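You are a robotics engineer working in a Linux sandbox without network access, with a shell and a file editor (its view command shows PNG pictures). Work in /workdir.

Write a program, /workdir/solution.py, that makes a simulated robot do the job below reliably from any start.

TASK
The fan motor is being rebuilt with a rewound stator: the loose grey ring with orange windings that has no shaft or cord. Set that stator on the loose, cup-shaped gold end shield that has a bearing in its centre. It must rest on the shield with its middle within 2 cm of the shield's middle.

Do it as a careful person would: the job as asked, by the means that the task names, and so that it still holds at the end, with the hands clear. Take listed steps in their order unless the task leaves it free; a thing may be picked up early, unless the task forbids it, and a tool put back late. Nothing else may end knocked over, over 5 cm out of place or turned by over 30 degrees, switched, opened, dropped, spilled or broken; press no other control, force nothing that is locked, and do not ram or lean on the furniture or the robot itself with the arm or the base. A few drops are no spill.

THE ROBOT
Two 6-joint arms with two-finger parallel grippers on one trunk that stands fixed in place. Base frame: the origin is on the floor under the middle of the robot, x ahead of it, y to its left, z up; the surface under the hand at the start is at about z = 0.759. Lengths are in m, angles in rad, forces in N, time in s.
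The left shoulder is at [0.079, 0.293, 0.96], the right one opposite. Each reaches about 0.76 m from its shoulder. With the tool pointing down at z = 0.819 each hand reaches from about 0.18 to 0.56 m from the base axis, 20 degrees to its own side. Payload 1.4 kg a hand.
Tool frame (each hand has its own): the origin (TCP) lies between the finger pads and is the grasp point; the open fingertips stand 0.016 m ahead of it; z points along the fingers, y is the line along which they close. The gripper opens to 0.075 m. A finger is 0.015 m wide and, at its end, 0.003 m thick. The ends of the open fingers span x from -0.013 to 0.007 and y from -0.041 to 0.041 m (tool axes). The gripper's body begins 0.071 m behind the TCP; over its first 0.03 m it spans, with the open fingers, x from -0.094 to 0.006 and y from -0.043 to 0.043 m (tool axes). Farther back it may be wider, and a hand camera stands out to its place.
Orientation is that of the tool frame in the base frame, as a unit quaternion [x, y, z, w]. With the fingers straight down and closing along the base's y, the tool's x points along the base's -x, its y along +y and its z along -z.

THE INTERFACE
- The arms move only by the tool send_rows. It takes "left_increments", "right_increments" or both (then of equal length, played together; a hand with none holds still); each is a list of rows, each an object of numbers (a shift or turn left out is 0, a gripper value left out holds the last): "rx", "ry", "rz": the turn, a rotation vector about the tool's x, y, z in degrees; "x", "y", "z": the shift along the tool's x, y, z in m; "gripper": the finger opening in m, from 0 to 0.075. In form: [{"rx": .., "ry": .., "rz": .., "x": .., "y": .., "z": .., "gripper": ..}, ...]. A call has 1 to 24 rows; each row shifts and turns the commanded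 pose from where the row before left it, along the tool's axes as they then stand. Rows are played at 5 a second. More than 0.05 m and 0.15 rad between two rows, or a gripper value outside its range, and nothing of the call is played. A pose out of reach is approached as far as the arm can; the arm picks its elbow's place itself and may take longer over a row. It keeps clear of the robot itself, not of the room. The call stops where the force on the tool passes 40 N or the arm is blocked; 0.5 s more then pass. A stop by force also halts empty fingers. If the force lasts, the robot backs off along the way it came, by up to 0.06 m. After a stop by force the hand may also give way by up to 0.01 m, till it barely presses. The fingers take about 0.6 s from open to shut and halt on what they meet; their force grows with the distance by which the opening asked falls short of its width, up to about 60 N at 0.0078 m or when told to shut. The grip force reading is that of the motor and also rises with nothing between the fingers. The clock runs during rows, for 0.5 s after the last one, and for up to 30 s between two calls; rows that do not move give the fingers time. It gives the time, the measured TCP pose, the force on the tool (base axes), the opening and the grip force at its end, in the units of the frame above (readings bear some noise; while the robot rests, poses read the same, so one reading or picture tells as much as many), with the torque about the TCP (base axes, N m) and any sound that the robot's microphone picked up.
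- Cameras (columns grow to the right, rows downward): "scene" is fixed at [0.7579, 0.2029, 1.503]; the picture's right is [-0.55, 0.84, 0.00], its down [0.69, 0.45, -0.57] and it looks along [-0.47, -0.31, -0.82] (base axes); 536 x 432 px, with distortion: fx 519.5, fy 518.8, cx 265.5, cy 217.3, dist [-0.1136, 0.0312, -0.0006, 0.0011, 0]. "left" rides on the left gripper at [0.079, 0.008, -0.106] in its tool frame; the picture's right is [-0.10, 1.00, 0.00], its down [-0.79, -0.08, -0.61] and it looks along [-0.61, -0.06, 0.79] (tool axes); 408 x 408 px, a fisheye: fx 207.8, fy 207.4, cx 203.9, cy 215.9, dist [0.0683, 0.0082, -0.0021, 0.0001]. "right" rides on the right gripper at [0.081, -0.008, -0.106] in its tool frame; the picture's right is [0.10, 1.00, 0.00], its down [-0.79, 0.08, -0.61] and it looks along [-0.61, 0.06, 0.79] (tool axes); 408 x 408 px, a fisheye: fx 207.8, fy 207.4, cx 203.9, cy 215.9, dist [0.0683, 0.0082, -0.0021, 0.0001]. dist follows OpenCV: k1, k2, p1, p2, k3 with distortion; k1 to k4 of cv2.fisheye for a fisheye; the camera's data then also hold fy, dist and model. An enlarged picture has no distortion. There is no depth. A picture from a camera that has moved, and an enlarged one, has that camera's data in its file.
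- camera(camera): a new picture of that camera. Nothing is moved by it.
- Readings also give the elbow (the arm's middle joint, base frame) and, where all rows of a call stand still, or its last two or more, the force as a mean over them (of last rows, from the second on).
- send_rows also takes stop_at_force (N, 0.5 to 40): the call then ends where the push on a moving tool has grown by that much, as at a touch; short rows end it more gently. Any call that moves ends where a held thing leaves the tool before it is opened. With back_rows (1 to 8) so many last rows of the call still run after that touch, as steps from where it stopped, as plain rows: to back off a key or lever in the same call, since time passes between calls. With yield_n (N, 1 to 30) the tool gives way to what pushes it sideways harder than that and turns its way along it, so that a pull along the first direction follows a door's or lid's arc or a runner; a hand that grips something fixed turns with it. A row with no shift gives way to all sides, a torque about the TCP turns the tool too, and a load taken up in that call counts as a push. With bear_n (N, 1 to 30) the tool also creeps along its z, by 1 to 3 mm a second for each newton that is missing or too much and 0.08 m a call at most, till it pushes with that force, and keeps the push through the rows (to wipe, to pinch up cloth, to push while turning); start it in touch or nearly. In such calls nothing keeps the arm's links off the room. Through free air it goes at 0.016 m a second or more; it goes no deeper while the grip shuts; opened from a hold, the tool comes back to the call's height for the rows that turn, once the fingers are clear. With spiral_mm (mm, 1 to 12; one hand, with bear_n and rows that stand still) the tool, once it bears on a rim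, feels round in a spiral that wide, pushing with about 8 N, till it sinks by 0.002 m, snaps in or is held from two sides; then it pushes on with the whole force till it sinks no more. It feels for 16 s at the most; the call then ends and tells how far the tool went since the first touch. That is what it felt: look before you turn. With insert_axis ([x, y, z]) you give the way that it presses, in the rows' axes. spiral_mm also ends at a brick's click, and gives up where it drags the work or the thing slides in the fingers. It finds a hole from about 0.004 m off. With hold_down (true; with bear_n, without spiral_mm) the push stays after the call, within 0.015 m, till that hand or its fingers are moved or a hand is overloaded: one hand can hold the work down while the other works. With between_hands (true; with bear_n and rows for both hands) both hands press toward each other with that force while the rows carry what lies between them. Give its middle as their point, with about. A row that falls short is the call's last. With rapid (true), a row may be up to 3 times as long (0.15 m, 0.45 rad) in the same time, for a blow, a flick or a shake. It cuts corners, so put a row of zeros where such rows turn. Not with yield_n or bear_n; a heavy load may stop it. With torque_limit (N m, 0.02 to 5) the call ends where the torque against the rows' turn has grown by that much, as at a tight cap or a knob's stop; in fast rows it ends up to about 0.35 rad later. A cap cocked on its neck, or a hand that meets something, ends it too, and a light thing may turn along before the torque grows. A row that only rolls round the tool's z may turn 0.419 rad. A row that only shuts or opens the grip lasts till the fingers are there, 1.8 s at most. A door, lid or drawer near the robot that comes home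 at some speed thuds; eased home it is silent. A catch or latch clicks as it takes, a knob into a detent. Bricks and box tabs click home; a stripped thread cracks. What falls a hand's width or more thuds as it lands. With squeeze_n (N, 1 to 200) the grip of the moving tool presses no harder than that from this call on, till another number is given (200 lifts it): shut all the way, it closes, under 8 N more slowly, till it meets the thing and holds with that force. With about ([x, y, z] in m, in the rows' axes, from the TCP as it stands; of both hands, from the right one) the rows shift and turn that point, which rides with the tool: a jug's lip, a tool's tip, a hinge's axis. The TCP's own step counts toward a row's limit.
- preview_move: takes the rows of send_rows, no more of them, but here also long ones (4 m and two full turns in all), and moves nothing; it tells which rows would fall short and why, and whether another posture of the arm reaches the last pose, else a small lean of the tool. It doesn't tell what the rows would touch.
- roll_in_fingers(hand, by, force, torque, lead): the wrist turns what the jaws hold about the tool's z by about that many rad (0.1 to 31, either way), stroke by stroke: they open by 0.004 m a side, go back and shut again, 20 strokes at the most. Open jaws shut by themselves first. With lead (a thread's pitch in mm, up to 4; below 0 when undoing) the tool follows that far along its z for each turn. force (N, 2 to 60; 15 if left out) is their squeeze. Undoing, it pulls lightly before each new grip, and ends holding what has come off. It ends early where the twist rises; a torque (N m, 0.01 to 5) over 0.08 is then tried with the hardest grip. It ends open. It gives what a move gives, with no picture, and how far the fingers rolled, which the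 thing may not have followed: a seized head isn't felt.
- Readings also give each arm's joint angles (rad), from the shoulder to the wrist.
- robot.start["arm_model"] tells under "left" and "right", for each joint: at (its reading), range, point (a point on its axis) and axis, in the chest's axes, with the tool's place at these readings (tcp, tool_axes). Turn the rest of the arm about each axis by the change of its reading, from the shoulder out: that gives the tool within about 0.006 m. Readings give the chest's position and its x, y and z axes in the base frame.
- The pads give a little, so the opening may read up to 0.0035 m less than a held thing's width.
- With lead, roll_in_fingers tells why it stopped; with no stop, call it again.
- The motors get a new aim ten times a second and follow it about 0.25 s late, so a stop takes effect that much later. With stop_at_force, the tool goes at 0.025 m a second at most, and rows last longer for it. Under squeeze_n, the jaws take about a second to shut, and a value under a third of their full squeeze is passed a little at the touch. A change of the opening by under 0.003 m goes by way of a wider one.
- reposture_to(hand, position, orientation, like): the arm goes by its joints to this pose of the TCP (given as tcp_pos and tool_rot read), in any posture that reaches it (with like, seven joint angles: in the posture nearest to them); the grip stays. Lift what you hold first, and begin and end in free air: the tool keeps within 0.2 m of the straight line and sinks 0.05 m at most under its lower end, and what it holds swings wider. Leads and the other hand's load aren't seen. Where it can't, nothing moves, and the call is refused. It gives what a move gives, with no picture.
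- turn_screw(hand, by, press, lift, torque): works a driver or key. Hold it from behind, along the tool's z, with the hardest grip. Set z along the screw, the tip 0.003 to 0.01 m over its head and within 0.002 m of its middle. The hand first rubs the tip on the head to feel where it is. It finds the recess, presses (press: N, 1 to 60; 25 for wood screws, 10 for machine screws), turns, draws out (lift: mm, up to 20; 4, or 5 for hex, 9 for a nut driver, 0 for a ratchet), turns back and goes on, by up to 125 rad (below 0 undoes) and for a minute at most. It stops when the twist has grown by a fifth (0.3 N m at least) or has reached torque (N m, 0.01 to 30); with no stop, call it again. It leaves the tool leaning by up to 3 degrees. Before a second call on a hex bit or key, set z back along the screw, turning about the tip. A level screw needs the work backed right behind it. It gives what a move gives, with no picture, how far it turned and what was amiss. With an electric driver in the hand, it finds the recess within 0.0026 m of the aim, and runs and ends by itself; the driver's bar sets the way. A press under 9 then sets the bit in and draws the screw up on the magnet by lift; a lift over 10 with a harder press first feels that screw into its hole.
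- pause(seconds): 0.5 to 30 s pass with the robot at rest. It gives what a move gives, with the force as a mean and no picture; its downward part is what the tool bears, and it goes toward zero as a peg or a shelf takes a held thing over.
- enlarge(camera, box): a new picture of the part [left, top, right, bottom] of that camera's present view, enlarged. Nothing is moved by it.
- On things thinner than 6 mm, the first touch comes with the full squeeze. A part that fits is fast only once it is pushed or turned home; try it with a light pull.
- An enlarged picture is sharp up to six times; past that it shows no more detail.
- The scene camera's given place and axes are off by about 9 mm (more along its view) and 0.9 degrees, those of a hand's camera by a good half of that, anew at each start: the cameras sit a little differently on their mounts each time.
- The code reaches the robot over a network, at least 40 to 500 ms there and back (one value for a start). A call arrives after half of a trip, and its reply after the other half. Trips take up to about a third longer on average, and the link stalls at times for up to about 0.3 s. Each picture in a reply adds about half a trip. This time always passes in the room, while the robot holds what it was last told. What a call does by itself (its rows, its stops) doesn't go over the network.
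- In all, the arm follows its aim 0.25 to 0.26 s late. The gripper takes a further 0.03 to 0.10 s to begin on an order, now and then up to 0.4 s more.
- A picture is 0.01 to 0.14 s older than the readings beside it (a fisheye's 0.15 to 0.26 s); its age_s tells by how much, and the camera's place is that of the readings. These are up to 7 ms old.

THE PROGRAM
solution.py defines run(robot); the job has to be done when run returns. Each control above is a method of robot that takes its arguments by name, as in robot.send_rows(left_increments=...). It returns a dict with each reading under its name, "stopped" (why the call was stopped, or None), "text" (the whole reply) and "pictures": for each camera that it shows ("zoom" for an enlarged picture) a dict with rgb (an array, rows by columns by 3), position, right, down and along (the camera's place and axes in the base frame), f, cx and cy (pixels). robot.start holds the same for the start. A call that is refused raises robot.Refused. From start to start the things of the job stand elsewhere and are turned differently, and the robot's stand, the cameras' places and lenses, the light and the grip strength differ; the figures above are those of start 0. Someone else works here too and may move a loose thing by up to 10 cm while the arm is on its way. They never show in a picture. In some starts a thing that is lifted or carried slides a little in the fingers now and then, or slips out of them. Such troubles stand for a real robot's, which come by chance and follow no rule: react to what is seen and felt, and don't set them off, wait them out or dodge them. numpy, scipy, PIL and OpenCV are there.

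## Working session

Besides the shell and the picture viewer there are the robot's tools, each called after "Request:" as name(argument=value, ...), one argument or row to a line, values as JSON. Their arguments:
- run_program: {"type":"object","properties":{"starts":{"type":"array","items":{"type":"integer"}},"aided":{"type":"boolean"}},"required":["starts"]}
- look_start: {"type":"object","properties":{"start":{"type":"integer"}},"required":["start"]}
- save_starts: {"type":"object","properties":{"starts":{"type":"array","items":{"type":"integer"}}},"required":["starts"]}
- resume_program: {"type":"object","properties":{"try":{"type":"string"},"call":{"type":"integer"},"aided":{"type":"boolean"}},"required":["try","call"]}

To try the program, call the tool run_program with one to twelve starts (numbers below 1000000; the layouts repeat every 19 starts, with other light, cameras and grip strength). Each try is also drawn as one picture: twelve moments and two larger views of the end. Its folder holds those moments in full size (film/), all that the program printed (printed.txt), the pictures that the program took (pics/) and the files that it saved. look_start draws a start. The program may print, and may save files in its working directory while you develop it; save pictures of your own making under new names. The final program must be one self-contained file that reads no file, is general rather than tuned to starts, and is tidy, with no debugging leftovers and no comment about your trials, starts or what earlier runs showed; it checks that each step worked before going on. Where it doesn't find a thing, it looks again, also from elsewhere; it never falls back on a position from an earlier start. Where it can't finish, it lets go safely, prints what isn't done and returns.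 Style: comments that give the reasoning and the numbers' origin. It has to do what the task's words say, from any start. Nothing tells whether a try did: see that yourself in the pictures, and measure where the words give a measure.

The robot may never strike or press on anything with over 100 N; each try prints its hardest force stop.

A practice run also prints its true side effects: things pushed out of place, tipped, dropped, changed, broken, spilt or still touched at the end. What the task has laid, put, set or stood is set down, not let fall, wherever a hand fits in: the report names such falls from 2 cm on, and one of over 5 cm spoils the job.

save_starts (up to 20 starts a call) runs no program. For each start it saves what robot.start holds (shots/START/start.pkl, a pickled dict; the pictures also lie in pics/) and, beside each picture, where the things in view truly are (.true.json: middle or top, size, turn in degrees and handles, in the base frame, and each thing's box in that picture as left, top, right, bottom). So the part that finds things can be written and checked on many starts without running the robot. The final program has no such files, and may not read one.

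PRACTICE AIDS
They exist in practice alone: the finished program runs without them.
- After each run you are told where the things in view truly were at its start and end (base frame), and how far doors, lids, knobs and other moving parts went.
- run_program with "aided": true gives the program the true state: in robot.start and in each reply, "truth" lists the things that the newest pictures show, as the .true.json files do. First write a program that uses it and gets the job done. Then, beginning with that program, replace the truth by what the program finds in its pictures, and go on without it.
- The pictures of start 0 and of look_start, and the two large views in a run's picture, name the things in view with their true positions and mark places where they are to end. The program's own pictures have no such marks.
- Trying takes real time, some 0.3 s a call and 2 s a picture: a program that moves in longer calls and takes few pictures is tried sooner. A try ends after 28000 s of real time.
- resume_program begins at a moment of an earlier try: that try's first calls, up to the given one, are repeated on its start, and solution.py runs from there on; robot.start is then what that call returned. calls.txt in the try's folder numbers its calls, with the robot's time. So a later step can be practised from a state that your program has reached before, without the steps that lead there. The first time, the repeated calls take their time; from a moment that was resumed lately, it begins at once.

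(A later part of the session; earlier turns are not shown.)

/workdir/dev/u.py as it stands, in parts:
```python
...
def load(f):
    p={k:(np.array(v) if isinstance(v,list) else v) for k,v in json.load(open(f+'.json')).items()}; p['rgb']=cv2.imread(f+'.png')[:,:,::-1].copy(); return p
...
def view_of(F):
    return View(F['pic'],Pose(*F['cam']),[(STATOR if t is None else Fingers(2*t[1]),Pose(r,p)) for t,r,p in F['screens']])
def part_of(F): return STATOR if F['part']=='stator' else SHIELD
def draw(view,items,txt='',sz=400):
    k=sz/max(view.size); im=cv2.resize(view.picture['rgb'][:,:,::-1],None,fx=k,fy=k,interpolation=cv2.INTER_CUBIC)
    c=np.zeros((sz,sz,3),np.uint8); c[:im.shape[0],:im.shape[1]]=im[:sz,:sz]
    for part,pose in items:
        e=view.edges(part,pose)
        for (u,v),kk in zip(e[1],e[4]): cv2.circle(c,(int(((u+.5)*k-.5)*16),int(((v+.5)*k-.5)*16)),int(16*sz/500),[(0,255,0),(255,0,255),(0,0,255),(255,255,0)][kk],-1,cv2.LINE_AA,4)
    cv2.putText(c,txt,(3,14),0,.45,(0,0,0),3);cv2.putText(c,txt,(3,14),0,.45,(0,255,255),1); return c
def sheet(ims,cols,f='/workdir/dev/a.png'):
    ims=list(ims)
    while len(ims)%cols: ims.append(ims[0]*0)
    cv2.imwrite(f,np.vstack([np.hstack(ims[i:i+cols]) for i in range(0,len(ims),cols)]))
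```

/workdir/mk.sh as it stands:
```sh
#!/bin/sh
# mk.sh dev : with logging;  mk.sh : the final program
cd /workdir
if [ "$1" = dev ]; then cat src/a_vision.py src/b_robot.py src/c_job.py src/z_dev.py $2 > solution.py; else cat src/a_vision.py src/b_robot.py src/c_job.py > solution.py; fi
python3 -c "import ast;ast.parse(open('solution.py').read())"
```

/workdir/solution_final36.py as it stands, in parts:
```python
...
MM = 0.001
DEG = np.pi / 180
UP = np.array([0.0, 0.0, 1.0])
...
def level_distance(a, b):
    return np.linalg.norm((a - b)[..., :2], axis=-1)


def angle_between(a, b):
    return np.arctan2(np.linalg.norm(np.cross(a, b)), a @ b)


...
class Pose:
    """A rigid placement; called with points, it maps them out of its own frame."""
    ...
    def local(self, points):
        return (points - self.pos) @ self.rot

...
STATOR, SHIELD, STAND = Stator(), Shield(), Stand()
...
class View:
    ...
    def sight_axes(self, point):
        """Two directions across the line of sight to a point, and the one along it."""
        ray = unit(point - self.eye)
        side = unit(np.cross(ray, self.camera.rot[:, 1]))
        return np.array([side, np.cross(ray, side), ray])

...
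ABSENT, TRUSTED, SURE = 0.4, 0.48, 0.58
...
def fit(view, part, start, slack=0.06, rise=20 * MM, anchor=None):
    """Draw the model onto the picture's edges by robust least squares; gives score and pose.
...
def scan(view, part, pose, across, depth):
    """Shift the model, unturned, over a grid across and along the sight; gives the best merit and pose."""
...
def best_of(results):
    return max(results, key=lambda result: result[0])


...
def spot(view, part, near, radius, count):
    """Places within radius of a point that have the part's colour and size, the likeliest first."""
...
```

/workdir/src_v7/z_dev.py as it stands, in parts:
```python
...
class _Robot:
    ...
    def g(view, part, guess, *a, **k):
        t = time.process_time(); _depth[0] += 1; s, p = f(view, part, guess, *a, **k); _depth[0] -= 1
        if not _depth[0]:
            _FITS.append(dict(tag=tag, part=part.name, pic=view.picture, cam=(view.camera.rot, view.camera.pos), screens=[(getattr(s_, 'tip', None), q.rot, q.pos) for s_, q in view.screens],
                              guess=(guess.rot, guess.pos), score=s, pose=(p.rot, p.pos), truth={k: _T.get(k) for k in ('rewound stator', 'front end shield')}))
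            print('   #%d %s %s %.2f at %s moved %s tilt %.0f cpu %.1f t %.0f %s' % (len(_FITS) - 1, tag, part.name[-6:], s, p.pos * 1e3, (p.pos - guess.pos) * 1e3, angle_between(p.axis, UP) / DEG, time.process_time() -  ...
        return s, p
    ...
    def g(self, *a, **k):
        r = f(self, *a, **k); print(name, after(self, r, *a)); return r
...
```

Request:
run_program(
  starts=[1415,1441,1444,1450,1455],
  aided=true,
)

```text
start 1415: the program ran to its end; ended at 197 s after 127 calls; force stops 0; side effects: none; picture: runs/048_start1415/film.png
truly, at the start (base frame, m): rewound stator middle [0.231, -0.455, 0.782], turned 165.0 degrees; front end shield middle [0.363, -0.173, 0.771], turned -5.0 degrees; long self-tapping screw middle [0.529, -0.241, 0.763], turned -154.0 degrees; plain yoke clamp middle [0.568, -0.271, 0.763], turned 22.0 degrees; motor screw middle [0.569, -0.253, 0.763], turned 93.0 degrees; cross-head screwdriver middle [0.705, -0.422, 0.771], turned 43.0 degrees
truly, at the end (base frame, m): rewound stator middle [0.364, -0.172, 0.79], turned -106.0 degrees; front end shield middle [0.365, -0.172, 0.771], turned -1.0 degrees; long self-tapping screw middle [0.529, -0.241, 0.763], turned -154.0 degrees; motor screw middle [0.569, -0.253, 0.763], turned 93.0 degrees; plain yoke clamp middle [0.568, -0.271, 0.763], turned 22.0 degrees; worn bearing middle [0.627, -0.058, 0.763], turned -90.0 degrees; left front guard clip middle [0.648, 0.042, 0.838], turned to 90.0 degrees (shut 0.0, open 90.0); motor cover middle [0.714, -0.014, 0.865], turned -3.0 degrees; motor screw middle [0.734, -0.128, 0.763], turned 103.0 degrees; right front guard clip middle [0.754, -0.128, 0.815], turned to 90.0 degrees (shut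 0.0, open 90.0); motor screw middle [0.744, -0.146, 0.763], turned -67.0 degrees; motor cowl middle [0.75, -0.045, 0.815], turned -95.0 degrees; green motor lead middle [0.716, -0.354, 0.768]; cross-head screwdriver middle [0.705, -0.422, 0.771], turned 43.0 degrees; rear end shield middle [0.776, -0.262, 0.797], turned -91.0 degrees; wound stator middle [0.774, -0.294, 0.797], turned -91.0 degrees
truly, parts that move: meter switch turns from 0 (shut) to 90 (open) degrees: 0 at the start, 0 to 0 on the way, 0 at the end; right front guard clip turns from 0 (shut) to 90 (open) degrees: 90 at the start, 90 to 90 on the way, 90 at the end; rotor shaft turns from 0 (shut) to 360 (open) degrees: 0 at the start, 0 to 0 on the way, 0 at the end; left front guard clip turns from 0 (shut) to 90 (open) degrees: 90 at the start, 90 to 90 on the way, 90 at the end
choose_posture right lean 20 yaw -57
TEST edge r 56 a 261
Setback: FAKE slide.
TEST released T [ 373. -231.  795.] 32 [ 363. -173.]
choose_posture right lean 20 yaw 13
enter True
TEST released T [ 364. -172.  790.] 0 [ 365. -172.]
Done: the stator rests in the end shield, 1 mm off its middle.

start 1441: the program ran to its end; ended at 161 s after 118 calls; force stops 0; side effects: none; picture: runs/048_start1441/film.png
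truly, at the start (base frame, m): rewound stator middle [0.483, -0.083, 0.782], turned 155.0 degrees; front end shield middle [0.38, 0.218, 0.771], turned -130.0 degrees; left front guard clip middle [0.499, 0.488, 0.838], turned to 90.0 degrees (shut 0.0, open 90.0); motor cover middle [0.585, 0.495, 0.865], turned 42.0 degrees; plain yoke clamp middle [0.664, 0.211, 0.763], turned 67.0 degrees
truly, at the end (base frame, m): rewound stator middle [0.384, 0.217, 0.79], turned 175.0 degrees; front end shield middle [0.383, 0.216, 0.771], turned -131.0 degrees; worn bearing middle [0.555, 0.402, 0.763], turned -45.0 degrees; left front guard clip middle [0.499, 0.488, 0.838], turned to 90.0 degrees (shut 0.0, open 90.0); plain yoke clamp middle [0.664, 0.211, 0.763], turned 67.0 degrees; motor cover middle [0.585, 0.495, 0.865], turned 42.0 degrees; motor cowl middle [0.633, 0.5, 0.815], turned -50.0 degrees; rear fan guard middle [0.621, 0.565, 0.835], turned -44.0 degrees; fan yoke middle [0.622, 0.562, 0.817], turned -6.0 degrees; fan propeller middle [0.699, 0.553, 0.841], turned 17.0 degrees
truly, parts that move: left front guard clip turns from 0 (shut) to 90 (open) degrees: 90 at the start, 90 to 90 on the way, 90 at the end; rotor shaft turns from 0 (shut) to 360 (open) degrees: 0 at the start, 0 to 0 on the way, 0 at the end
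choose_posture left lean 40 yaw -42
TEST edge r 56 a 83
Setback: FAKE slide.
TEST released T [422. 269. 794.] 25 [380. 218.]
choose_posture left lean 20 yaw -5
enter True
TEST released T [384. 217. 790.] 0 [383. 216.]
Done: the stator rests in the end shield, 2 mm off its middle.

start 1444: the program ran to its end; ended at 148 s after 121 calls; force stops 0; side effects: none; picture: runs/048_start1444/film.png
truly, at the start (base frame, m): rewound stator middle [0.558, -0.098, 0.782], turned 14.0 degrees; front end shield middle [0.45, 0.059, 0.771], turned 144.0 degrees; left front guard clip middle [0.464, 0.453, 0.838], turned to 90.0 degrees (shut 0.0, open 90.0); worn bearing middle [0.519, 0.367, 0.763], turned -45.0 degrees; plain yoke clamp middle [0.629, 0.175, 0.763], turned 67.0 degrees; motor cover middle [0.55, 0.46, 0.865], turned 42.0 degrees
truly, at the end (base frame, m): rewound stator middle [0.458, 0.062, 0.79], turned 8.0 degrees; front end shield middle [0.457, 0.062, 0.771], turned 144.0 degrees; long self-tapping screw middle [0.579, 0.169, 0.763], turned -109.0 degrees; motor screw middle [0.616, 0.189, 0.763], turned 138.0 degrees; plain yoke clamp middle [0.629, 0.175, 0.763], turned 67.0 degrees; fibre spacer middle [0.697, 0.251, 0.761], turned -70.0 degrees; worn bearing middle [0.519, 0.367, 0.763], turned -45.0 degrees; lead ends middle [0.8, 0.139, 0.761], turned -45.0 degrees; left front guard clip middle [0.464, 0.453, 0.838], turned to 90.0 degrees (shut 0.0, open 90.0); green motor lead middle [0.792, 0.221, 0.768]; cross-head screwdriver middle [0.832, 0.165, 0.771], turned 88.0 degrees; steel-bushed yoke clamp middle [0.838, 0.056, 0.763], turned 5.0 degrees; motor cover middle [0.55, 0.46, 0.865], turned 42.0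 degrees; right front guard clip middle [0.659, 0.408, 0.815], turned to 90.0 degrees (shut 0.0, open 90.0); rear end shield middle [0.769, 0.328, 0.797], turned -46.0 degrees; wound stator middle [0.79, 0.305, 0.797], turned -46.0 degrees
truly, parts that move: left front guard clip turns from 0 (shut) to 90 (open) degrees: 90 at the start, 90 to 90 on the way, 90 at the end; meter switch turns from 0 (shut) to 90 (open) degrees: 0 at the start, 0 to 0 on the way, 0 at the end; rotor shaft turns from 0 (shut) to 360 (open) degrees: 0 at the start, 0 to 0 on the way, 0 at the end; right front guard clip turns from 0 (shut) to 90 (open) degrees: 90 at the start, 90 to 90 on the way, 90 at the end
choose_posture right lean 36 yaw 22
TEST edge r 54 a 108
Setback: FAKE slide.
TEST released T [405.  96. 795.] 32 [451.  59.]
choose_posture right lean 48 yaw 64
enter True
TEST released T [458.  62. 790.] 0 [457.  62.]
Done: the stator rests in the end shield, 2 mm off its middle.

start 1450: the program ran to its end; ended at 179 s after 119 calls; force stops 0; side effects: none; picture: runs/048_start1450/film.png
truly, at the start (base frame, m): rewound stator middle [0.374, -0.421, 0.782], turned -112.0 degrees; front end shield middle [0.27, -0.202, 0.771], turned 132.0 degrees; long self-tapping screw middle [0.529, -0.24, 0.763], turned -154.0 degrees; steel-bushed yoke clamp middle [0.632, -0.504, 0.763], turned -40.0 degrees; cross-head screwdriver middle [0.705, -0.422, 0.771], turned 43.0 degrees; left front guard clip middle [0.648, 0.042, 0.838], turned to 90.0 degrees (shut 0.0, open 90.0); meter switch middle [0.516, -0.76, 0.782], turned to 0.0 degrees (shut 0.0, open 90.0)
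truly, at the end (base frame, m): rewound stator middle [0.272, -0.201, 0.79], turned -62.0 degrees; front end shield middle [0.272, -0.202, 0.771], turned 133.0 degrees; long self-tapping screw middle [0.529, -0.24, 0.763], turned -154.0 degrees; plain yoke clamp middle [0.568, -0.271, 0.763], turned 22.0 degrees
truly, parts that move: left front guard clip turns from 0 (shut) to 90 (open) degrees: 90 at the start, 90 to 90 on the way, 90 at the end; meter switch turns from 0 (shut) to 90 (open) degrees: 0 at the start, 0 to 0 on the way, 0 at the end; rotor shaft turns from 0 (shut) to 360 (open) degrees: 0 at the start, 0 to 0 on the way, 0 at the end
choose_posture right lean 20 yaw -22
Setback: the right arm did not get through (out of reach).
TEST released T [ 313. -291.  782.] 0 [ 270. -202.]
choose_posture right lean 20 yaw -0
enter True
TEST released T [ 272. -201.  790.] 0 [ 272. -202.]
Done: the stator rests in the end shield, 2 mm off its middle.

start 1455: the program ran to its end; ended at 160 s after 130 calls; force stops 0; side effects: none; picture: runs/048_start1455/film.png
truly, at the start (base frame, m): rewound stator middle [0.542, -0.175, 0.782], turned -168.0 degrees; front end shield middle [0.448, 0.051, 0.771], turned -177.0 degrees; long self-tapping screw middle [0.58, 0.169, 0.763], turned -109.0 degrees; motor screw middle [0.617, 0.188, 0.763], turned 138.0 degrees; plain yoke clamp middle [0.629, 0.175, 0.763], turned 67.0 degrees; worn bearing middle [0.52, 0.367, 0.763], turned -45.0 degrees
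truly, at the end (base frame, m): rewound stator middle [0.453, 0.054, 0.79], turned 177.0 degrees; front end shield middle [0.453, 0.054, 0.771], turned -175.0 degrees; long self-tapping screw middle [0.58, 0.169, 0.763], turned -109.0 degrees; motor screw middle [0.617, 0.188, 0.763], turned 138.0 degrees; plain yoke clamp middle [0.629, 0.175, 0.763], turned 67.0 degrees; fibre spacer middle [0.697, 0.251, 0.761], turned -70.0 degrees; worn bearing middle [0.52, 0.367, 0.763], turned -45.0 degrees; lead ends middle [0.8, 0.139, 0.761], turned -45.0 degrees; green motor lead middle [0.792, 0.221, 0.768]; left front guard clip middle [0.464, 0.453, 0.838], turned to 90.0 degrees (shut 0.0, open 90.0); cross-head screwdriver middle [0.832, 0.164, 0.771], turned 88.0 degrees; steel-bushed yoke clamp middle [0.838, 0.056, 0.763], turned 5.0 degrees; motor cover middle [0.55, 0.46, 0.865], turned 42.0 degrees; rear end shield middle [0.769, 0.328, 0.797], turned -46.0 degrees; wound stator middle [0.791, 0.305, 0.797], turned -46.0 degrees; rotor shaft middle [0.794, 0.303, 0.797], turned to 0.0 degrees (shut 0.0, open 360.0)
truly, parts that move: left front guard clip turns from 0 (shut) to 90 (open) degrees: 90 at the start, 90 to 90 on the way, 90 at the end; meter switch turns from 0 (shut) to 90 (open) degrees: 0 at the start, 0 to 0 on the way, 0 at the end; right front guard clip turns from 0 (shut) to 90 (open) degrees: 90 at the start, 90 to 90 on the way, 90 at the end; rotor shaft turns from 0 (shut) to 360 (open) degrees: 0 at the start, 0 to 0 on the way, 0 at the end
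choose_posture right lean 32 yaw 15
TEST edge r 63 a 135
Setback: FAKE slide.
TEST released T [388.  58. 795.] 31 [449.  51.]
choose_posture right lean 44 yaw 93
enter True
TEST released T [453.  54. 790.] 0 [453.  54.]
Done: the stator rests in the end shield, 1 mm off its middle.
```

```bash
cd /workdir; ./mk.sh; diff solution.py solution_final36.py; cd dev; cat > t120.py <<'E'
from u import *
F=pickle.load(open('/workdir/runs/047_start1415/fits.pkl','rb'))
ims=[]
for i in (120,171):
    e=F[i]; v=view_of(e); g=Pose(*e['guess']); true=Pose(*F[12]['pose'])
    print(i,'guess',g.pos*1e3,'eye in guess',g.local(v.eye)*1e3,'blob',[(round(s,2),p*1e3) for s,p in spot(v,STATOR,g.pos,.07,2)])
    s,p=best_of([fit(v,STATOR,scan(v,STATOR,true,20*MM,30*MM)[1])]); s,p=fit(v,STATOR,p)
    print('  from the good pose',round(s,2),p.pos*1e3,p.axis*100,'angle to guess',angle_between(p.axis,g.axis)/DEG, 'shift in sight axes',v.sight_axes(g.pos)@(p.pos-g.pos)*1e3)
    ims+=[draw(v,[(STATOR,g)],'guess',380),draw(v,[(STATOR,p)],'best %.2f'%s,380)]
sheet(ims,4)
E
OMP_NUM_THREADS=1 python3 t120.py
```

```text
837,841c837,840
<         # The old motor's stator lies on its side. The loose one leans steeply only on the shield's edge:
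<         # at the shield as last seen, or where it was let go, if the shield has been moved there since.
<         may_lean = any(last and level_distance(pose.pos, last.pos) < BESIDE for last in (self.shield, self.stator))
<         return (score > (TRUSTED if upright(pose) or may_lean else SURE)
<                 and angle_between(pose.axis, UP) < (50 if may_lean else 30) * DEG
---
>         # The old motor's stator lies on its side. The loose one leans steeply only on the shield's edge.
>         on_shield = self.shield and level_distance(pose.pos, self.shield.pos) < BESIDE
>         return (score > (TRUSTED if upright(pose) or on_shield else SURE)
>                 and angle_between(pose.axis, UP) < (50 if on_shield else 30) * DEG
1067,1068c1066
<             # The scene camera's 3 cm of error and the arm's own 2 cm may add up.
<             score, pose = locate(view, SHIELD, self.shield, 60 * MM)
---
>             score, pose = locate(view, SHIELD, self.shield, 40 * MM)
120 guess [ 321.5 -213.   785.4] eye in guess [-103.9   -0.7  228. ] blob [(0.22, array([ 344. , -156. ,  785.4])), (0.14, array([ 312.5, -195. ,  785.4]))]
  from the good pose 0.62 [ 315.2 -195.9  807.8] [-50.9 -18.6  84.1] angle to guess 3.4880336061078157 shift in sight axes [ -2.9 -27.   -9.7]
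171 guess [ 321.5 -213.   785.4] eye in guess [-104.6   -5.4  228.2] blob [(0.21, array([ 344. , -157.5,  785.4])), (0.14, array([ 312.5, -196.5,  785.4]))]
  from the good pose 0.6 [ 315.6 -196.3  807.1] [-50.5 -18.6  84.3] angle to guess 3.2319982589520637 shift in sight axes [ -2.7 -26.3  -9.1]
```

View /workdir/dev/a.png

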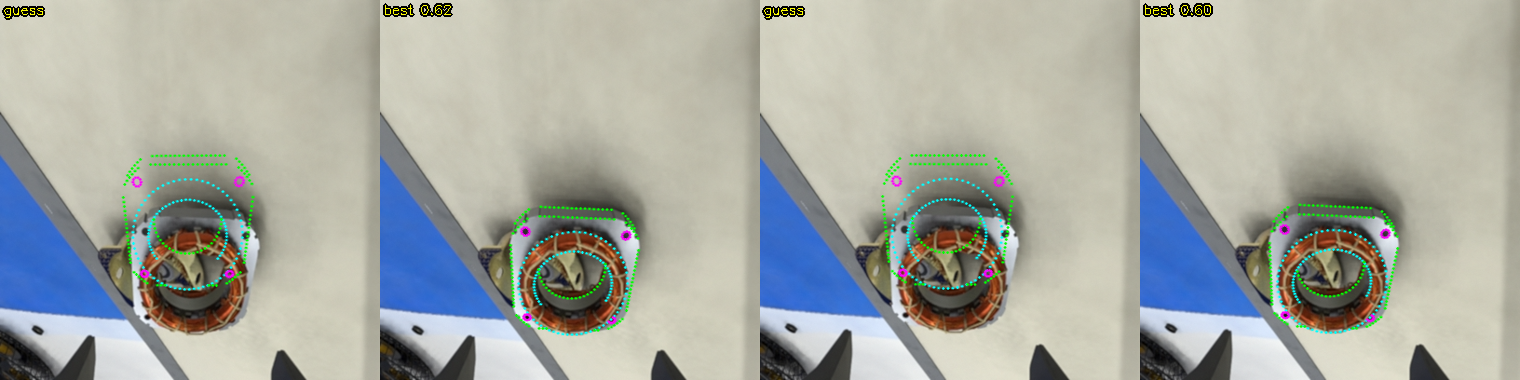

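```bash
cd /workdir/dev; cat > last.py <<'E'
from u import *
from multiprocessing import Pool
cv2.setNumThreads(1)
def items():
    for f in sorted(glob.glob('/workdir/runs/0[3-4]*/fits.pkl')):
        try: F=pickle.load(open(f,'rb'))
        except Exception: continue
        for i,e in enumerate(F):
            if e['tag'] in('locate','track') and e['score']<=SURE and ('047_start1415' not in f or i<60 or i in(120,153,156,171,174)): yield f.split('/')[-2],i,e
def job(a):
    r,i,e=a; v=view_of(e); part=part_of(e); t=time.process_time()
    s,p=fit(v,part,scan(v,part,Pose(*e['guess']),30*MM,45*MM)[1]); s,p=best_of([(s,p),fit(v,part,p)])
    T=e['truth']['rewound stator' if part is STATOR else 'front end shield']
    return r,i,e['tag'],e['part'],e['score'],s,np.linalg.norm(p.pos-np.array(e['pose'][1]))/MM,(level_distance(p.pos,np.array(T['centre']))/MM if T else -1),angle_between(p.axis,UP)/DEG,(T['tilt'] if T else -1),time.process_time()-t
if __name__=='__main__':
    I=list(items()); print(len(I))
    with Pool(2) as P: R=P.map(job,I,chunksize=1)
    print('cpu',np.mean([r[-1] for r in R]))
    for r in R:
        if r[5]>r[4] and r[5]>TRUSTED and r[6]>2: print('%s %d %s %s old %.2f new %.2f apart %.0f off truth %.0f tilt %.0f true tilt %.0f'%r[:10])
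E
OMP_NUM_THREADS=1 OPENBLAS_NUM_THREADS=1 timeout 560 python3 last.py
```

```text
969multiprocessing.pool.RemoteTraceback: 
"""
Traceback (most recent call last):
  File "/workdir/dev/last.py", line 12, in job
    s,p=fit(v,part,scan(v,part,Pose(*e['guess']),30*MM,45*MM)[1]); s,p=best_of([(s,p),fit(v,part,p)])
                   ~~~~^^^^^^^^^^^^^^^^^^^^^^^^^^^^^^^^^^^^^^
  File "<string>", line 439, in scan
  File "<string>", line 439, in <genexpr>
  File "<string>", line 315, in sample
  File "<string>", line 268, in look_up
cv2.error: OpenCV(4.12.0) /io/opencv/modules/imgproc/src/imgwarp.cpp:1713: error: (-215:Assertion failed) dst.cols < SHRT_MAX && dst.rows < SHRT_MAX && src.cols < SHRT_MAX && src.rows < SHRT_MAX in function 'remap'

"""

The above exception was the direct cause of the following exception:

Traceback (most recent call last):
  File "/workdir/dev/last.py", line 17, in <module>
    with Pool(2) as P: R=P.map(job,I,chunksize=1)
                         ~~~~~^^^^^^^^^^^^^^^^^^^
cv2.error: OpenCV(4.12.0) /io/opencv/modules/imgproc/src/imgwarp.cpp:1713: error: (-215:Assertion failed) dst.cols < SHRT_MAX && dst.rows < SHRT_MAX && src.cols < SHRT_MAX && src.rows < SHRT_MAX in function 'remap'
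```

```bash
cd /workdir; ./mk.sh; cp solution.py solution_final_b.py; md5sum solution.py; grep -c "development logging\|FAKE\|TEST\|pickle\|truth\|open(" solution.py; ls runs | grep -E "start(80[0-9]|81[0-9]|82[0-3])$"
```

```text
9ed2d3e381787fb01a42b113523e1d72  solution.py
2
```

Request:
run_program(
  starts=[800,801,802,803,804,805,806,807,808,809,810,811],
  aided=false,
)

```text
start 800: the program ran to its end; ended at 189 s after 151 calls; force stops 0; side effects: none; picture: runs/049_start800/film.png
truly, at the start (base frame, m): rewound stator middle [0.625, -0.107, 0.782], turned 2.0 degrees; front end shield middle [0.359, 0.123, 0.771], turned -68.0 degrees; left front guard clip middle [0.499, 0.488, 0.838], turned to 90.0 degrees (shut 0.0, open 90.0); worn bearing middle [0.555, 0.402, 0.763], turned -45.0 degrees; motor screw middle [0.652, 0.224, 0.763], turned 138.0 degrees; plain yoke clamp middle [0.664, 0.21, 0.763], turned 67.0 degrees; motor cover middle [0.585, 0.495, 0.865], turned 42.0 degrees; motor cowl middle [0.633, 0.499, 0.815], turned -50.0 degrees
truly, at the end (base frame, m): rewound stator middle [0.361, 0.126, 0.79], turned 35.0 degrees; front end shield middle [0.36, 0.126, 0.771], turned -71.0 degrees; long self-tapping screw middle [0.615, 0.204, 0.763], turned -109.0 degrees; motor screw middle [0.652, 0.224, 0.763], turned 138.0 degrees; plain yoke clamp middle [0.664, 0.21, 0.763], turned 67.0 degrees; worn bearing middle [0.555, 0.402, 0.763], turned -45.0 degrees; left front guard clip middle [0.499, 0.488, 0.838], turned to 90.0 degrees (shut 0.0, open 90.0); motor cover middle [0.585, 0.495, 0.865], turned 42.0 degrees
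truly, parts that move: left front guard clip turns from 0 (shut) to 90 (open) degrees: 90 at the start, 90 to 90 on the way, 90 at the end; meter switch turns from 0 (shut) to 90 (open) degrees: 0 at the start, 0 to 0 on the way, 0 at the end; right front guard clip turns from 0 (shut) to 90 (open) degrees: 90 at the start, 90 to 90 on the way, 90 at the end
Setback: the stator has slid in the fingers.
Done: the stator rests in the end shield, 0 mm off its middle.

start 801: the program ran to its end; ended at 87 s after 77 calls; force stops 0; side effects: none; picture: runs/049_start801/film.png
truly, at the start (base frame, m): rewound stator middle [0.532, -0.202, 0.782], turned 99.0 degrees; front end shield middle [0.369, 0.151, 0.771], turned 75.0 degrees; long self-tapping screw middle [0.58, 0.169, 0.763], turned -109.0 degrees; worn bearing middle [0.52, 0.367, 0.763], turned -45.0 degrees; left front guard clip middle [0.464, 0.453, 0.838], turned to 90.0 degrees (shut 0.0, open 90.0); plain yoke clamp middle [0.629, 0.175, 0.763], turned 67.0 degrees; motor cover middle [0.55, 0.46, 0.865], turned 42.0 degrees
truly, at the end (base frame, m): rewound stator middle [0.372, 0.151, 0.79], turned 138.0 degrees; front end shield middle [0.372, 0.152, 0.771], turned 73.0 degrees; long self-tapping screw middle [0.58, 0.169, 0.763], turned -109.0 degrees; motor screw middle [0.617, 0.188, 0.763], turned 138.0 degrees; plain yoke clamp middle [0.629, 0.175, 0.763], turned 67.0 degrees; worn bearing middle [0.52, 0.367, 0.763], turned -45.0 degrees; left front guard clip middle [0.464, 0.453, 0.838], turned to 90.0 degrees (shut 0.0, open 90.0); motor cover middle [0.55, 0.46, 0.865], turned 42.0 degrees; fibre spacer middle [0.697, 0.251, 0.761], turned -70.0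 degrees; motor cowl middle [0.597, 0.464, 0.815], turned -50.0 degrees; rear fan guard middle [0.586, 0.529, 0.835], turned -44.0 degrees; green motor lead middle [0.792, 0.221, 0.768]
truly, parts that move: left front guard clip turns from 0 (shut) to 90 (open) degrees: 90 at the start, 90 to 90 on the way, 90 at the end; meter switch turns from 0 (shut) to 90 (open) degrees: 0 at the start, 0 to 0 on the way, 0 at the end; right front guard clip turns from 0 (shut) to 90 (open) degrees: 90 at the start, 90 to 90 on the way, 90 at the end
Done: the stator rests in the end shield, 1 mm off its middle.

start 802: the program ran to its end; ended at 72 s after 69 calls; force stops 0; side effects: none; picture: runs/049_start802/film.png
truly, at the start (base frame, m): rewound stator middle [0.274, -0.399, 0.782], turned 143.0 degrees; front end shield middle [0.248, -0.113, 0.771], turned 42.0 degrees; plain yoke clamp middle [0.568, -0.271, 0.763], turned 22.0 degrees; left front guard clip middle [0.648, 0.042, 0.838], turned to 90.0 degrees (shut 0.0, open 90.0); cross-head screwdriver middle [0.705, -0.422, 0.771], turned 43.0 degrees
truly, at the end (base frame, m): rewound stator middle [0.25, -0.111, 0.79], turned -144.0 degrees; front end shield middle [0.25, -0.111, 0.771], turned 43.0 degrees; long self-tapping screw middle [0.529, -0.241, 0.763], turned -154.0 degrees; motor screw middle [0.569, -0.253, 0.763], turned 93.0 degrees; plain yoke clamp middle [0.568, -0.271, 0.763], turned 22.0 degrees
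truly, parts that move: left front guard clip turns from 0 (shut) to 90 (open) degrees: 90 at the start, 90 to 90 on the way, 90 at the end; meter switch turns from 0 (shut) to 90 (open) degrees: 0 at the start, 0 to 0 on the way, 0 at the end
Done: the stator rests in the end shield, 1 mm off its middle.

start 803: the program ran to its end; ended at 80 s after 71 calls; force stops 0; side effects: none; picture: runs/049_start803/film.png
truly, at the start (base frame, m): rewound stator middle [0.272, -0.358, 0.782], turned 74.0 degrees; front end shield middle [0.282, -0.109, 0.771], turned -175.0 degrees; plain yoke clamp middle [0.568, -0.271, 0.763], turned 22.0 degrees; steel-bushed yoke clamp middle [0.632, -0.504, 0.763], turned -40.0 degrees; cross-head screwdriver middle [0.705, -0.422, 0.771], turned 43.0 degrees; left front guard clip middle [0.648, 0.042, 0.838], turned to 90.0 degrees (shut 0.0, open 90.0); green motor lead middle [0.716, -0.354, 0.768]; meter switch middle [0.516, -0.76, 0.782], turned to 0.0 degrees (shut 0.0, open 90.0)
truly, at the end (base frame, m): rewound stator middle [0.286, -0.106, 0.79], turned 131.0 degrees; front end shield middle [0.286, -0.106, 0.771], turned -176.0 degrees; long self-tapping screw middle [0.529, -0.241, 0.763], turned -154.0 degrees; motor screw middle [0.569, -0.253, 0.763], turned 93.0 degrees; plain yoke clamp middle [0.568, -0.271, 0.763], turned 22.0 degrees; worn bearing middle [0.627, -0.058, 0.763], turned -90.0 degrees; left front guard clip middle [0.648, 0.042, 0.838], turned to 90.0 degrees (shut 0.0, open 90.0); motor cover middle [0.714, -0.014, 0.865], turned -3.0 degrees
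truly, parts that move: left front guard clip turns from 0 (shut) to 90 (open) degrees: 90 at the start, 90 to 90 on the way, 90 at the end; meter switch turns from 0 (shut) to 90 (open) degrees: 0 at the start, 0 to 0 on the way, 0 at the end; right front guard clip turns from 0 (shut) to 90 (open) degrees: 90 at the start, 90 to 90 on the way, 90 at the end
Done: the stator rests in the end shield, 2 mm off its middle.

start 804: the program ran to its end; ended at 76 s after 68 calls; force stops 0; side effects: none; picture: runs/049_start804/film.png
truly, at the start (base frame, m): rewound stator middle [0.374, -0.421, 0.782], turned -112.0 degrees; front end shield middle [0.27, -0.202, 0.771], turned 132.0 degrees; plain yoke clamp middle [0.568, -0.271, 0.763], turned 22.0 degrees; worn bearing middle [0.627, -0.058, 0.763], turned -90.0 degrees; cross-head screwdriver middle [0.705, -0.422, 0.771], turned 43.0 degrees
truly, at the end (base frame, m): rewound stator middle [0.273, -0.202, 0.79], turned -70.0 degrees; front end shield middle [0.273, -0.202, 0.771], turned 130.0 degrees; plain yoke clamp middle [0.568, -0.271, 0.763], turned 22.0 degrees; worn bearing middle [0.627, -0.058, 0.763], turned -90.0 degrees
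truly, parts that move: meter switch turns from 0 (shut) to 90 (open) degrees: 0 at the start, 0 to 0 on the way, 0 at the end
Done: the stator rests in the end shield, 1 mm off its middle.

start 805: the program ran to its end; ended at 152 s after 153 calls; force stops 0; side effects: none; picture: runs/049_start805/film.png
truly, at the start (base frame, m): rewound stator middle [0.215, -0.377, 0.782], turned 171.0 degrees; front end shield middle [0.259, -0.176, 0.771], turned -155.0 degrees; plain yoke clamp middle [0.568, -0.271, 0.763], turned 22.0 degrees; cross-head screwdriver middle [0.705, -0.422, 0.771], turned 43.0 degrees
truly, at the end (base frame, m): rewound stator middle [0.261, -0.175, 0.79], turned -134.0 degrees; front end shield middle [0.262, -0.174, 0.771], turned -149.0 degrees; plain yoke clamp middle [0.568, -0.271, 0.763], turned 22.0 degrees
truly, parts that move: left front guard clip turns from 0 (shut) to 90 (open) degrees: 90 at the start, 90 to 90 on the way, 90 at the end
Setback: the stator has slid in the fingers.
Setback: the stator does not lie flat in the end shield.
Done: the stator rests in the end shield, 1 mm off its middle.

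start 806: the program ran to its end; ended at 108 s after 78 calls; force stops 0; side effects: none; picture: runs/049_start806/film.png
truly, at the start (base frame, m): rewound stator middle [0.232, -0.461, 0.782], turned 142.0 degrees; front end shield middle [0.339, -0.056, 0.771], turned -50.0 degrees; plain yoke clamp middle [0.568, -0.271, 0.763], turned 22.0 degrees; left front guard clip middle [0.648, 0.042, 0.838], turned to 90.0 degrees (shut 0.0, open 90.0); motor cover middle [0.714, -0.014, 0.865], turned -3.0 degrees
truly, at the end (base frame, m): rewound stator middle [0.342, -0.055, 0.79], turned -118.0 degrees; front end shield middle [0.342, -0.055, 0.771], turned -49.0 degrees; long self-tapping screw middle [0.529, -0.24, 0.763], turned -154.0 degrees; worn bearing middle [0.627, -0.058, 0.763], turned -90.0 degrees; motor screw middle [0.569, -0.253, 0.763], turned 93.0 degrees; plain yoke clamp middle [0.568, -0.271, 0.763], turned 22.0 degrees; motor cover middle [0.714, -0.014, 0.865], turned -3.0 degrees; fibre spacer middle [0.67, -0.265, 0.761], turned -115.0 degrees; motor cowl middle [0.75, -0.044, 0.815], turned -95.0 degrees; right front guard clip middle [0.754, -0.128, 0.815], turned to 90.0 degrees (shut 0.0, open 90.0)
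truly, parts that move: left front guard clip turns from 0 (shut) to 90 (open) degrees: 90 at the start, 90 to 90 on the way, 90 at the end; meter switch turns from 0 (shut) to 90 (open) degrees: 0 at the start, 0 to 0 on the way, 0 at the end; right front guard clip turns from 0 (shut) to 90 (open) degrees: 90 at the start, 90 to 90 on the way, 90 at the end
Done: the stator rests in the end shield, 1 mm off its middle.

start 807: the program ran to its end; ended at 100 s after 74 calls; force stops 0; side effects: none; picture: runs/049_start807/film.png
truly, at the start (base frame, m): rewound stator middle [0.231, -0.455, 0.782], turned 165.0 degrees; front end shield middle [0.363, -0.173, 0.771], turned -5.0 degrees; long self-tapping screw middle [0.529, -0.24, 0.763], turned -154.0 degrees; plain yoke clamp middle [0.568, -0.271, 0.763], turned 22.0 degrees
truly, at the end (base frame, m): rewound stator middle [0.365, -0.17, 0.79], turned -110.0 degrees; front end shield middle [0.366, -0.171, 0.771], turned -5.0 degrees; long self-tapping screw middle [0.529, -0.24, 0.763], turned -154.0 degrees; plain yoke clamp middle [0.568, -0.271, 0.763], turned 22.0 degrees; motor cover middle [0.714, -0.014, 0.865], turned -3.0 degrees; motor cowl middle [0.75, -0.044, 0.815], turned -95.0 degrees; green motor lead middle [0.716, -0.353, 0.768]; cross-head screwdriver middle [0.705, -0.422, 0.771], turned 43.0 degrees; rear end shield middle [0.776, -0.262, 0.797], turned -91.0 degrees; wound stator middle [0.775, -0.293, 0.797], turned -91.0 degrees; rotor shaft middle [0.775, -0.297, 0.797], turned to 0.0 degrees (shut 0.0, open 360.0)
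truly, parts that move: meter switch turns from 0 (shut) to 90 (open) degrees: 0 at the start, 0 to 0 on the way, 0 at the end; rotor shaft turns from 0 (shut) to 360 (open) degrees: 0 at the start, 0 to 0 on the way, 0 at the end
Done: the stator rests in the end shield, 2 mm off its middle.

start 808: the program ran to its end; ended at 87 s after 71 calls; force stops 0; side effects: none; picture: runs/049_start808/film.png
truly, at the start (base frame, m): rewound stator middle [0.525, -0.15, 0.782], turned -45.0 degrees; front end shield middle [0.458, -0.005, 0.771], turned -10.0 degrees
truly, at the end (base frame, m): rewound stator middle [0.461, -0.002, 0.79], turned -39.0 degrees; front end shield middle [0.461, -0.002, 0.771], turned -10.0 degrees; plain yoke clamp middle [0.699, 0.175, 0.763], turned 67.0 degrees
Done: the stator rests in the end shield, 1 mm off its middle.

start 809: the program ran to its end; ended at 112 s after 83 calls; force stops 0; side effects: none; picture: runs/049_start809/film.png
truly, at the start (base frame, m): rewound stator middle [0.542, -0.175, 0.782], turned -168.0 degrees; front end shield middle [0.448, 0.051, 0.771], turned -177.0 degrees; long self-tapping screw middle [0.58, 0.169, 0.763], turned -109.0 degrees; plain yoke clamp middle [0.629, 0.175, 0.763], turned 67.0 degrees; worn bearing middle [0.52, 0.367, 0.763], turned -45.0 degrees; left front guard clip middle [0.464, 0.453, 0.838], turned to 90.0 degrees (shut 0.0, open 90.0); motor cover middle [0.55, 0.46, 0.865], turned 42.0 degrees
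truly, at the end (base frame, m): rewound stator middle [0.46, 0.061, 0.79], turned -143.0 degrees; front end shield middle [0.46, 0.061, 0.771], turned 180.0 degrees; long self-tapping screw middle [0.58, 0.169, 0.763], turned -109.0 degrees; motor screw middle [0.617, 0.188, 0.763], turned 138.0 degrees; plain yoke clamp middle [0.629, 0.175, 0.763], turned 67.0 degrees; worn bearing middle [0.52, 0.367, 0.763], turned -45.0 degrees; green motor lead middle [0.792, 0.221, 0.768]; left front guard clip middle [0.464, 0.453, 0.838], turned to 90.0 degrees (shut 0.0, open 90.0); cross-head screwdriver middle [0.832, 0.164, 0.771], turned 88.0 degrees; steel-bushed yoke clamp middle [0.838, 0.056, 0.763], turned 5.0 degrees; right front guard clip middle [0.659, 0.407, 0.815], turned to 90.0 degrees (shut 0.0, open 90.0); motor cover middle [0.55, 0.46, 0.865], turned 42.0 degrees; rear end shield middle [0.769, 0.328, 0.797], turned -46.0 degrees; wound stator middle [0.791, 0.305, 0.797], turned -46.0 degrees; rotor shaft middle [0.794, 0.303, 0.797], turned to 0.0 degrees (shut 0.0, open 360.0); motor cowl middle [0.597, 0.464, 0.815], turned -50.0 degrees
truly, parts that move: left front guard clip turns from 0 (shut) to 90 (open) degrees: 90 at the start, 90 to 90 on the way, 90 at the end; meter switch turns from 0 (shut) to 90 (open) degrees: 0 at the start, 0 to 0 on the way, 0 at the end; right front guard clip turns from 0 (shut) to 90 (open) degrees: 90 at the start, 90 to 90 on the way, 90 at the end; rotor shaft turns from 0 (shut) to 360 (open) degrees: 0 at the start, 0 to 0 on the way, 0 at the end
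Done: the stator rests in the end shield, 1 mm off its middle.

start 810: the program ran to its end; ended at 102 s after 74 calls; force stops 0; side effects: none; picture: runs/049_start810/film.png
truly, at the start (base frame, m): rewound stator middle [0.62, -0.037, 0.782], turned 9.0 degrees; front end shield middle [0.39, 0.036, 0.771], turned 50.0 degrees; left front guard clip middle [0.534, 0.453, 0.838], turned to 90.0 degrees (shut 0.0, open 90.0); long self-tapping screw middle [0.65, 0.169, 0.763], turned -109.0 degrees; worn bearing middle [0.59, 0.367, 0.763], turned -45.0 degrees; motor screw middle [0.687, 0.189, 0.763], turned 138.0 degrees
truly, at the end (base frame, m): rewound stator middle [0.396, 0.04, 0.79], turned 29.0 degrees; front end shield middle [0.395, 0.04, 0.771], turned 48.0 degrees; long self-tapping screw middle [0.65, 0.169, 0.763], turned -109.0 degrees; motor screw middle [0.687, 0.189, 0.763], turned 138.0 degrees; plain yoke clamp middle [0.699, 0.175, 0.763], turned 67.0 degrees; worn bearing middle [0.59, 0.367, 0.763], turned -45.0 degrees; left front guard clip middle [0.534, 0.453, 0.838], turned to 90.0 degrees (shut 0.0, open 90.0)
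truly, parts that move: left front guard clip turns from 0 (shut) to 90 (open) degrees: 90 at the start, 90 to 90 on the way, 90 at the end; rotor shaft turns from 0 (shut) to 360 (open) degrees: 0 at the start, 0 to 0 on the way, 0 at the end; meter switch turns from 0 (shut) to 90 (open) degrees: 0 at the start, 0 to 0 on the way, 0 at the end
Done: the stator rests in the end shield, 1 mm off its middle.

start 811: the program ran to its end; ended at 90 s after 83 calls; force stops 0; side effects: none; picture: runs/049_start811/film.png
truly, at the start (base frame, m): rewound stator middle [0.456, -0.07, 0.782], turned -48.0 degrees; front end shield middle [0.414, 0.11, 0.771], turned -16.0 degrees; long self-tapping screw middle [0.58, 0.169, 0.763], turned -109.0 degrees; left front guard clip middle [0.464, 0.453, 0.838], turned to 90.0 degrees (shut 0.0, open 90.0); worn bearing middle [0.52, 0.367, 0.763], turned -45.0 degrees; motor screw middle [0.617, 0.188, 0.763], turned 138.0 degrees; plain yoke clamp middle [0.629, 0.175, 0.763], turned 67.0 degrees; motor cover middle [0.55, 0.46, 0.865], turned 42.0 degrees
truly, at the end (base frame, m): rewound stator middle [0.417, 0.107, 0.79], turned -35.0 degrees; front end shield middle [0.417, 0.107, 0.771], turned -18.0 degrees; long self-tapping screw middle [0.58, 0.169, 0.763], turned -109.0 degrees; motor screw middle [0.617, 0.188, 0.763], turned 138.0 degrees; plain yoke clamp middle [0.629, 0.175, 0.763], turned 67.0 degrees; worn bearing middle [0.52, 0.367, 0.763], turned -45.0 degrees; left front guard clip middle [0.464, 0.453, 0.838], turned to 90.0 degrees (shut 0.0, open 90.0); motor cover middle [0.55, 0.46, 0.865], turned 42.0 degrees; motor cowl middle [0.597, 0.464, 0.815], turned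 -50.0 degrees; rear end shield middle [0.769, 0.328, 0.797], turned -46.0 degrees; cross-head screwdriver middle [0.832, 0.164, 0.771], turned 88.0 degrees; wound stator middle [0.791, 0.305, 0.797], turned -46.0 degrees
truly, parts that move: left front guard clip turns from 0 (shut) to 90 (open) degrees: 90 at the start, 90 to 90 on the way, 90 at the end; right front guard clip turns from 0 (shut) to 90 (open) degrees: 90 at the start, 90 to 90 on the way, 90 at the end
Done: the stator rests in the end shield, 1 mm off its middle.
```

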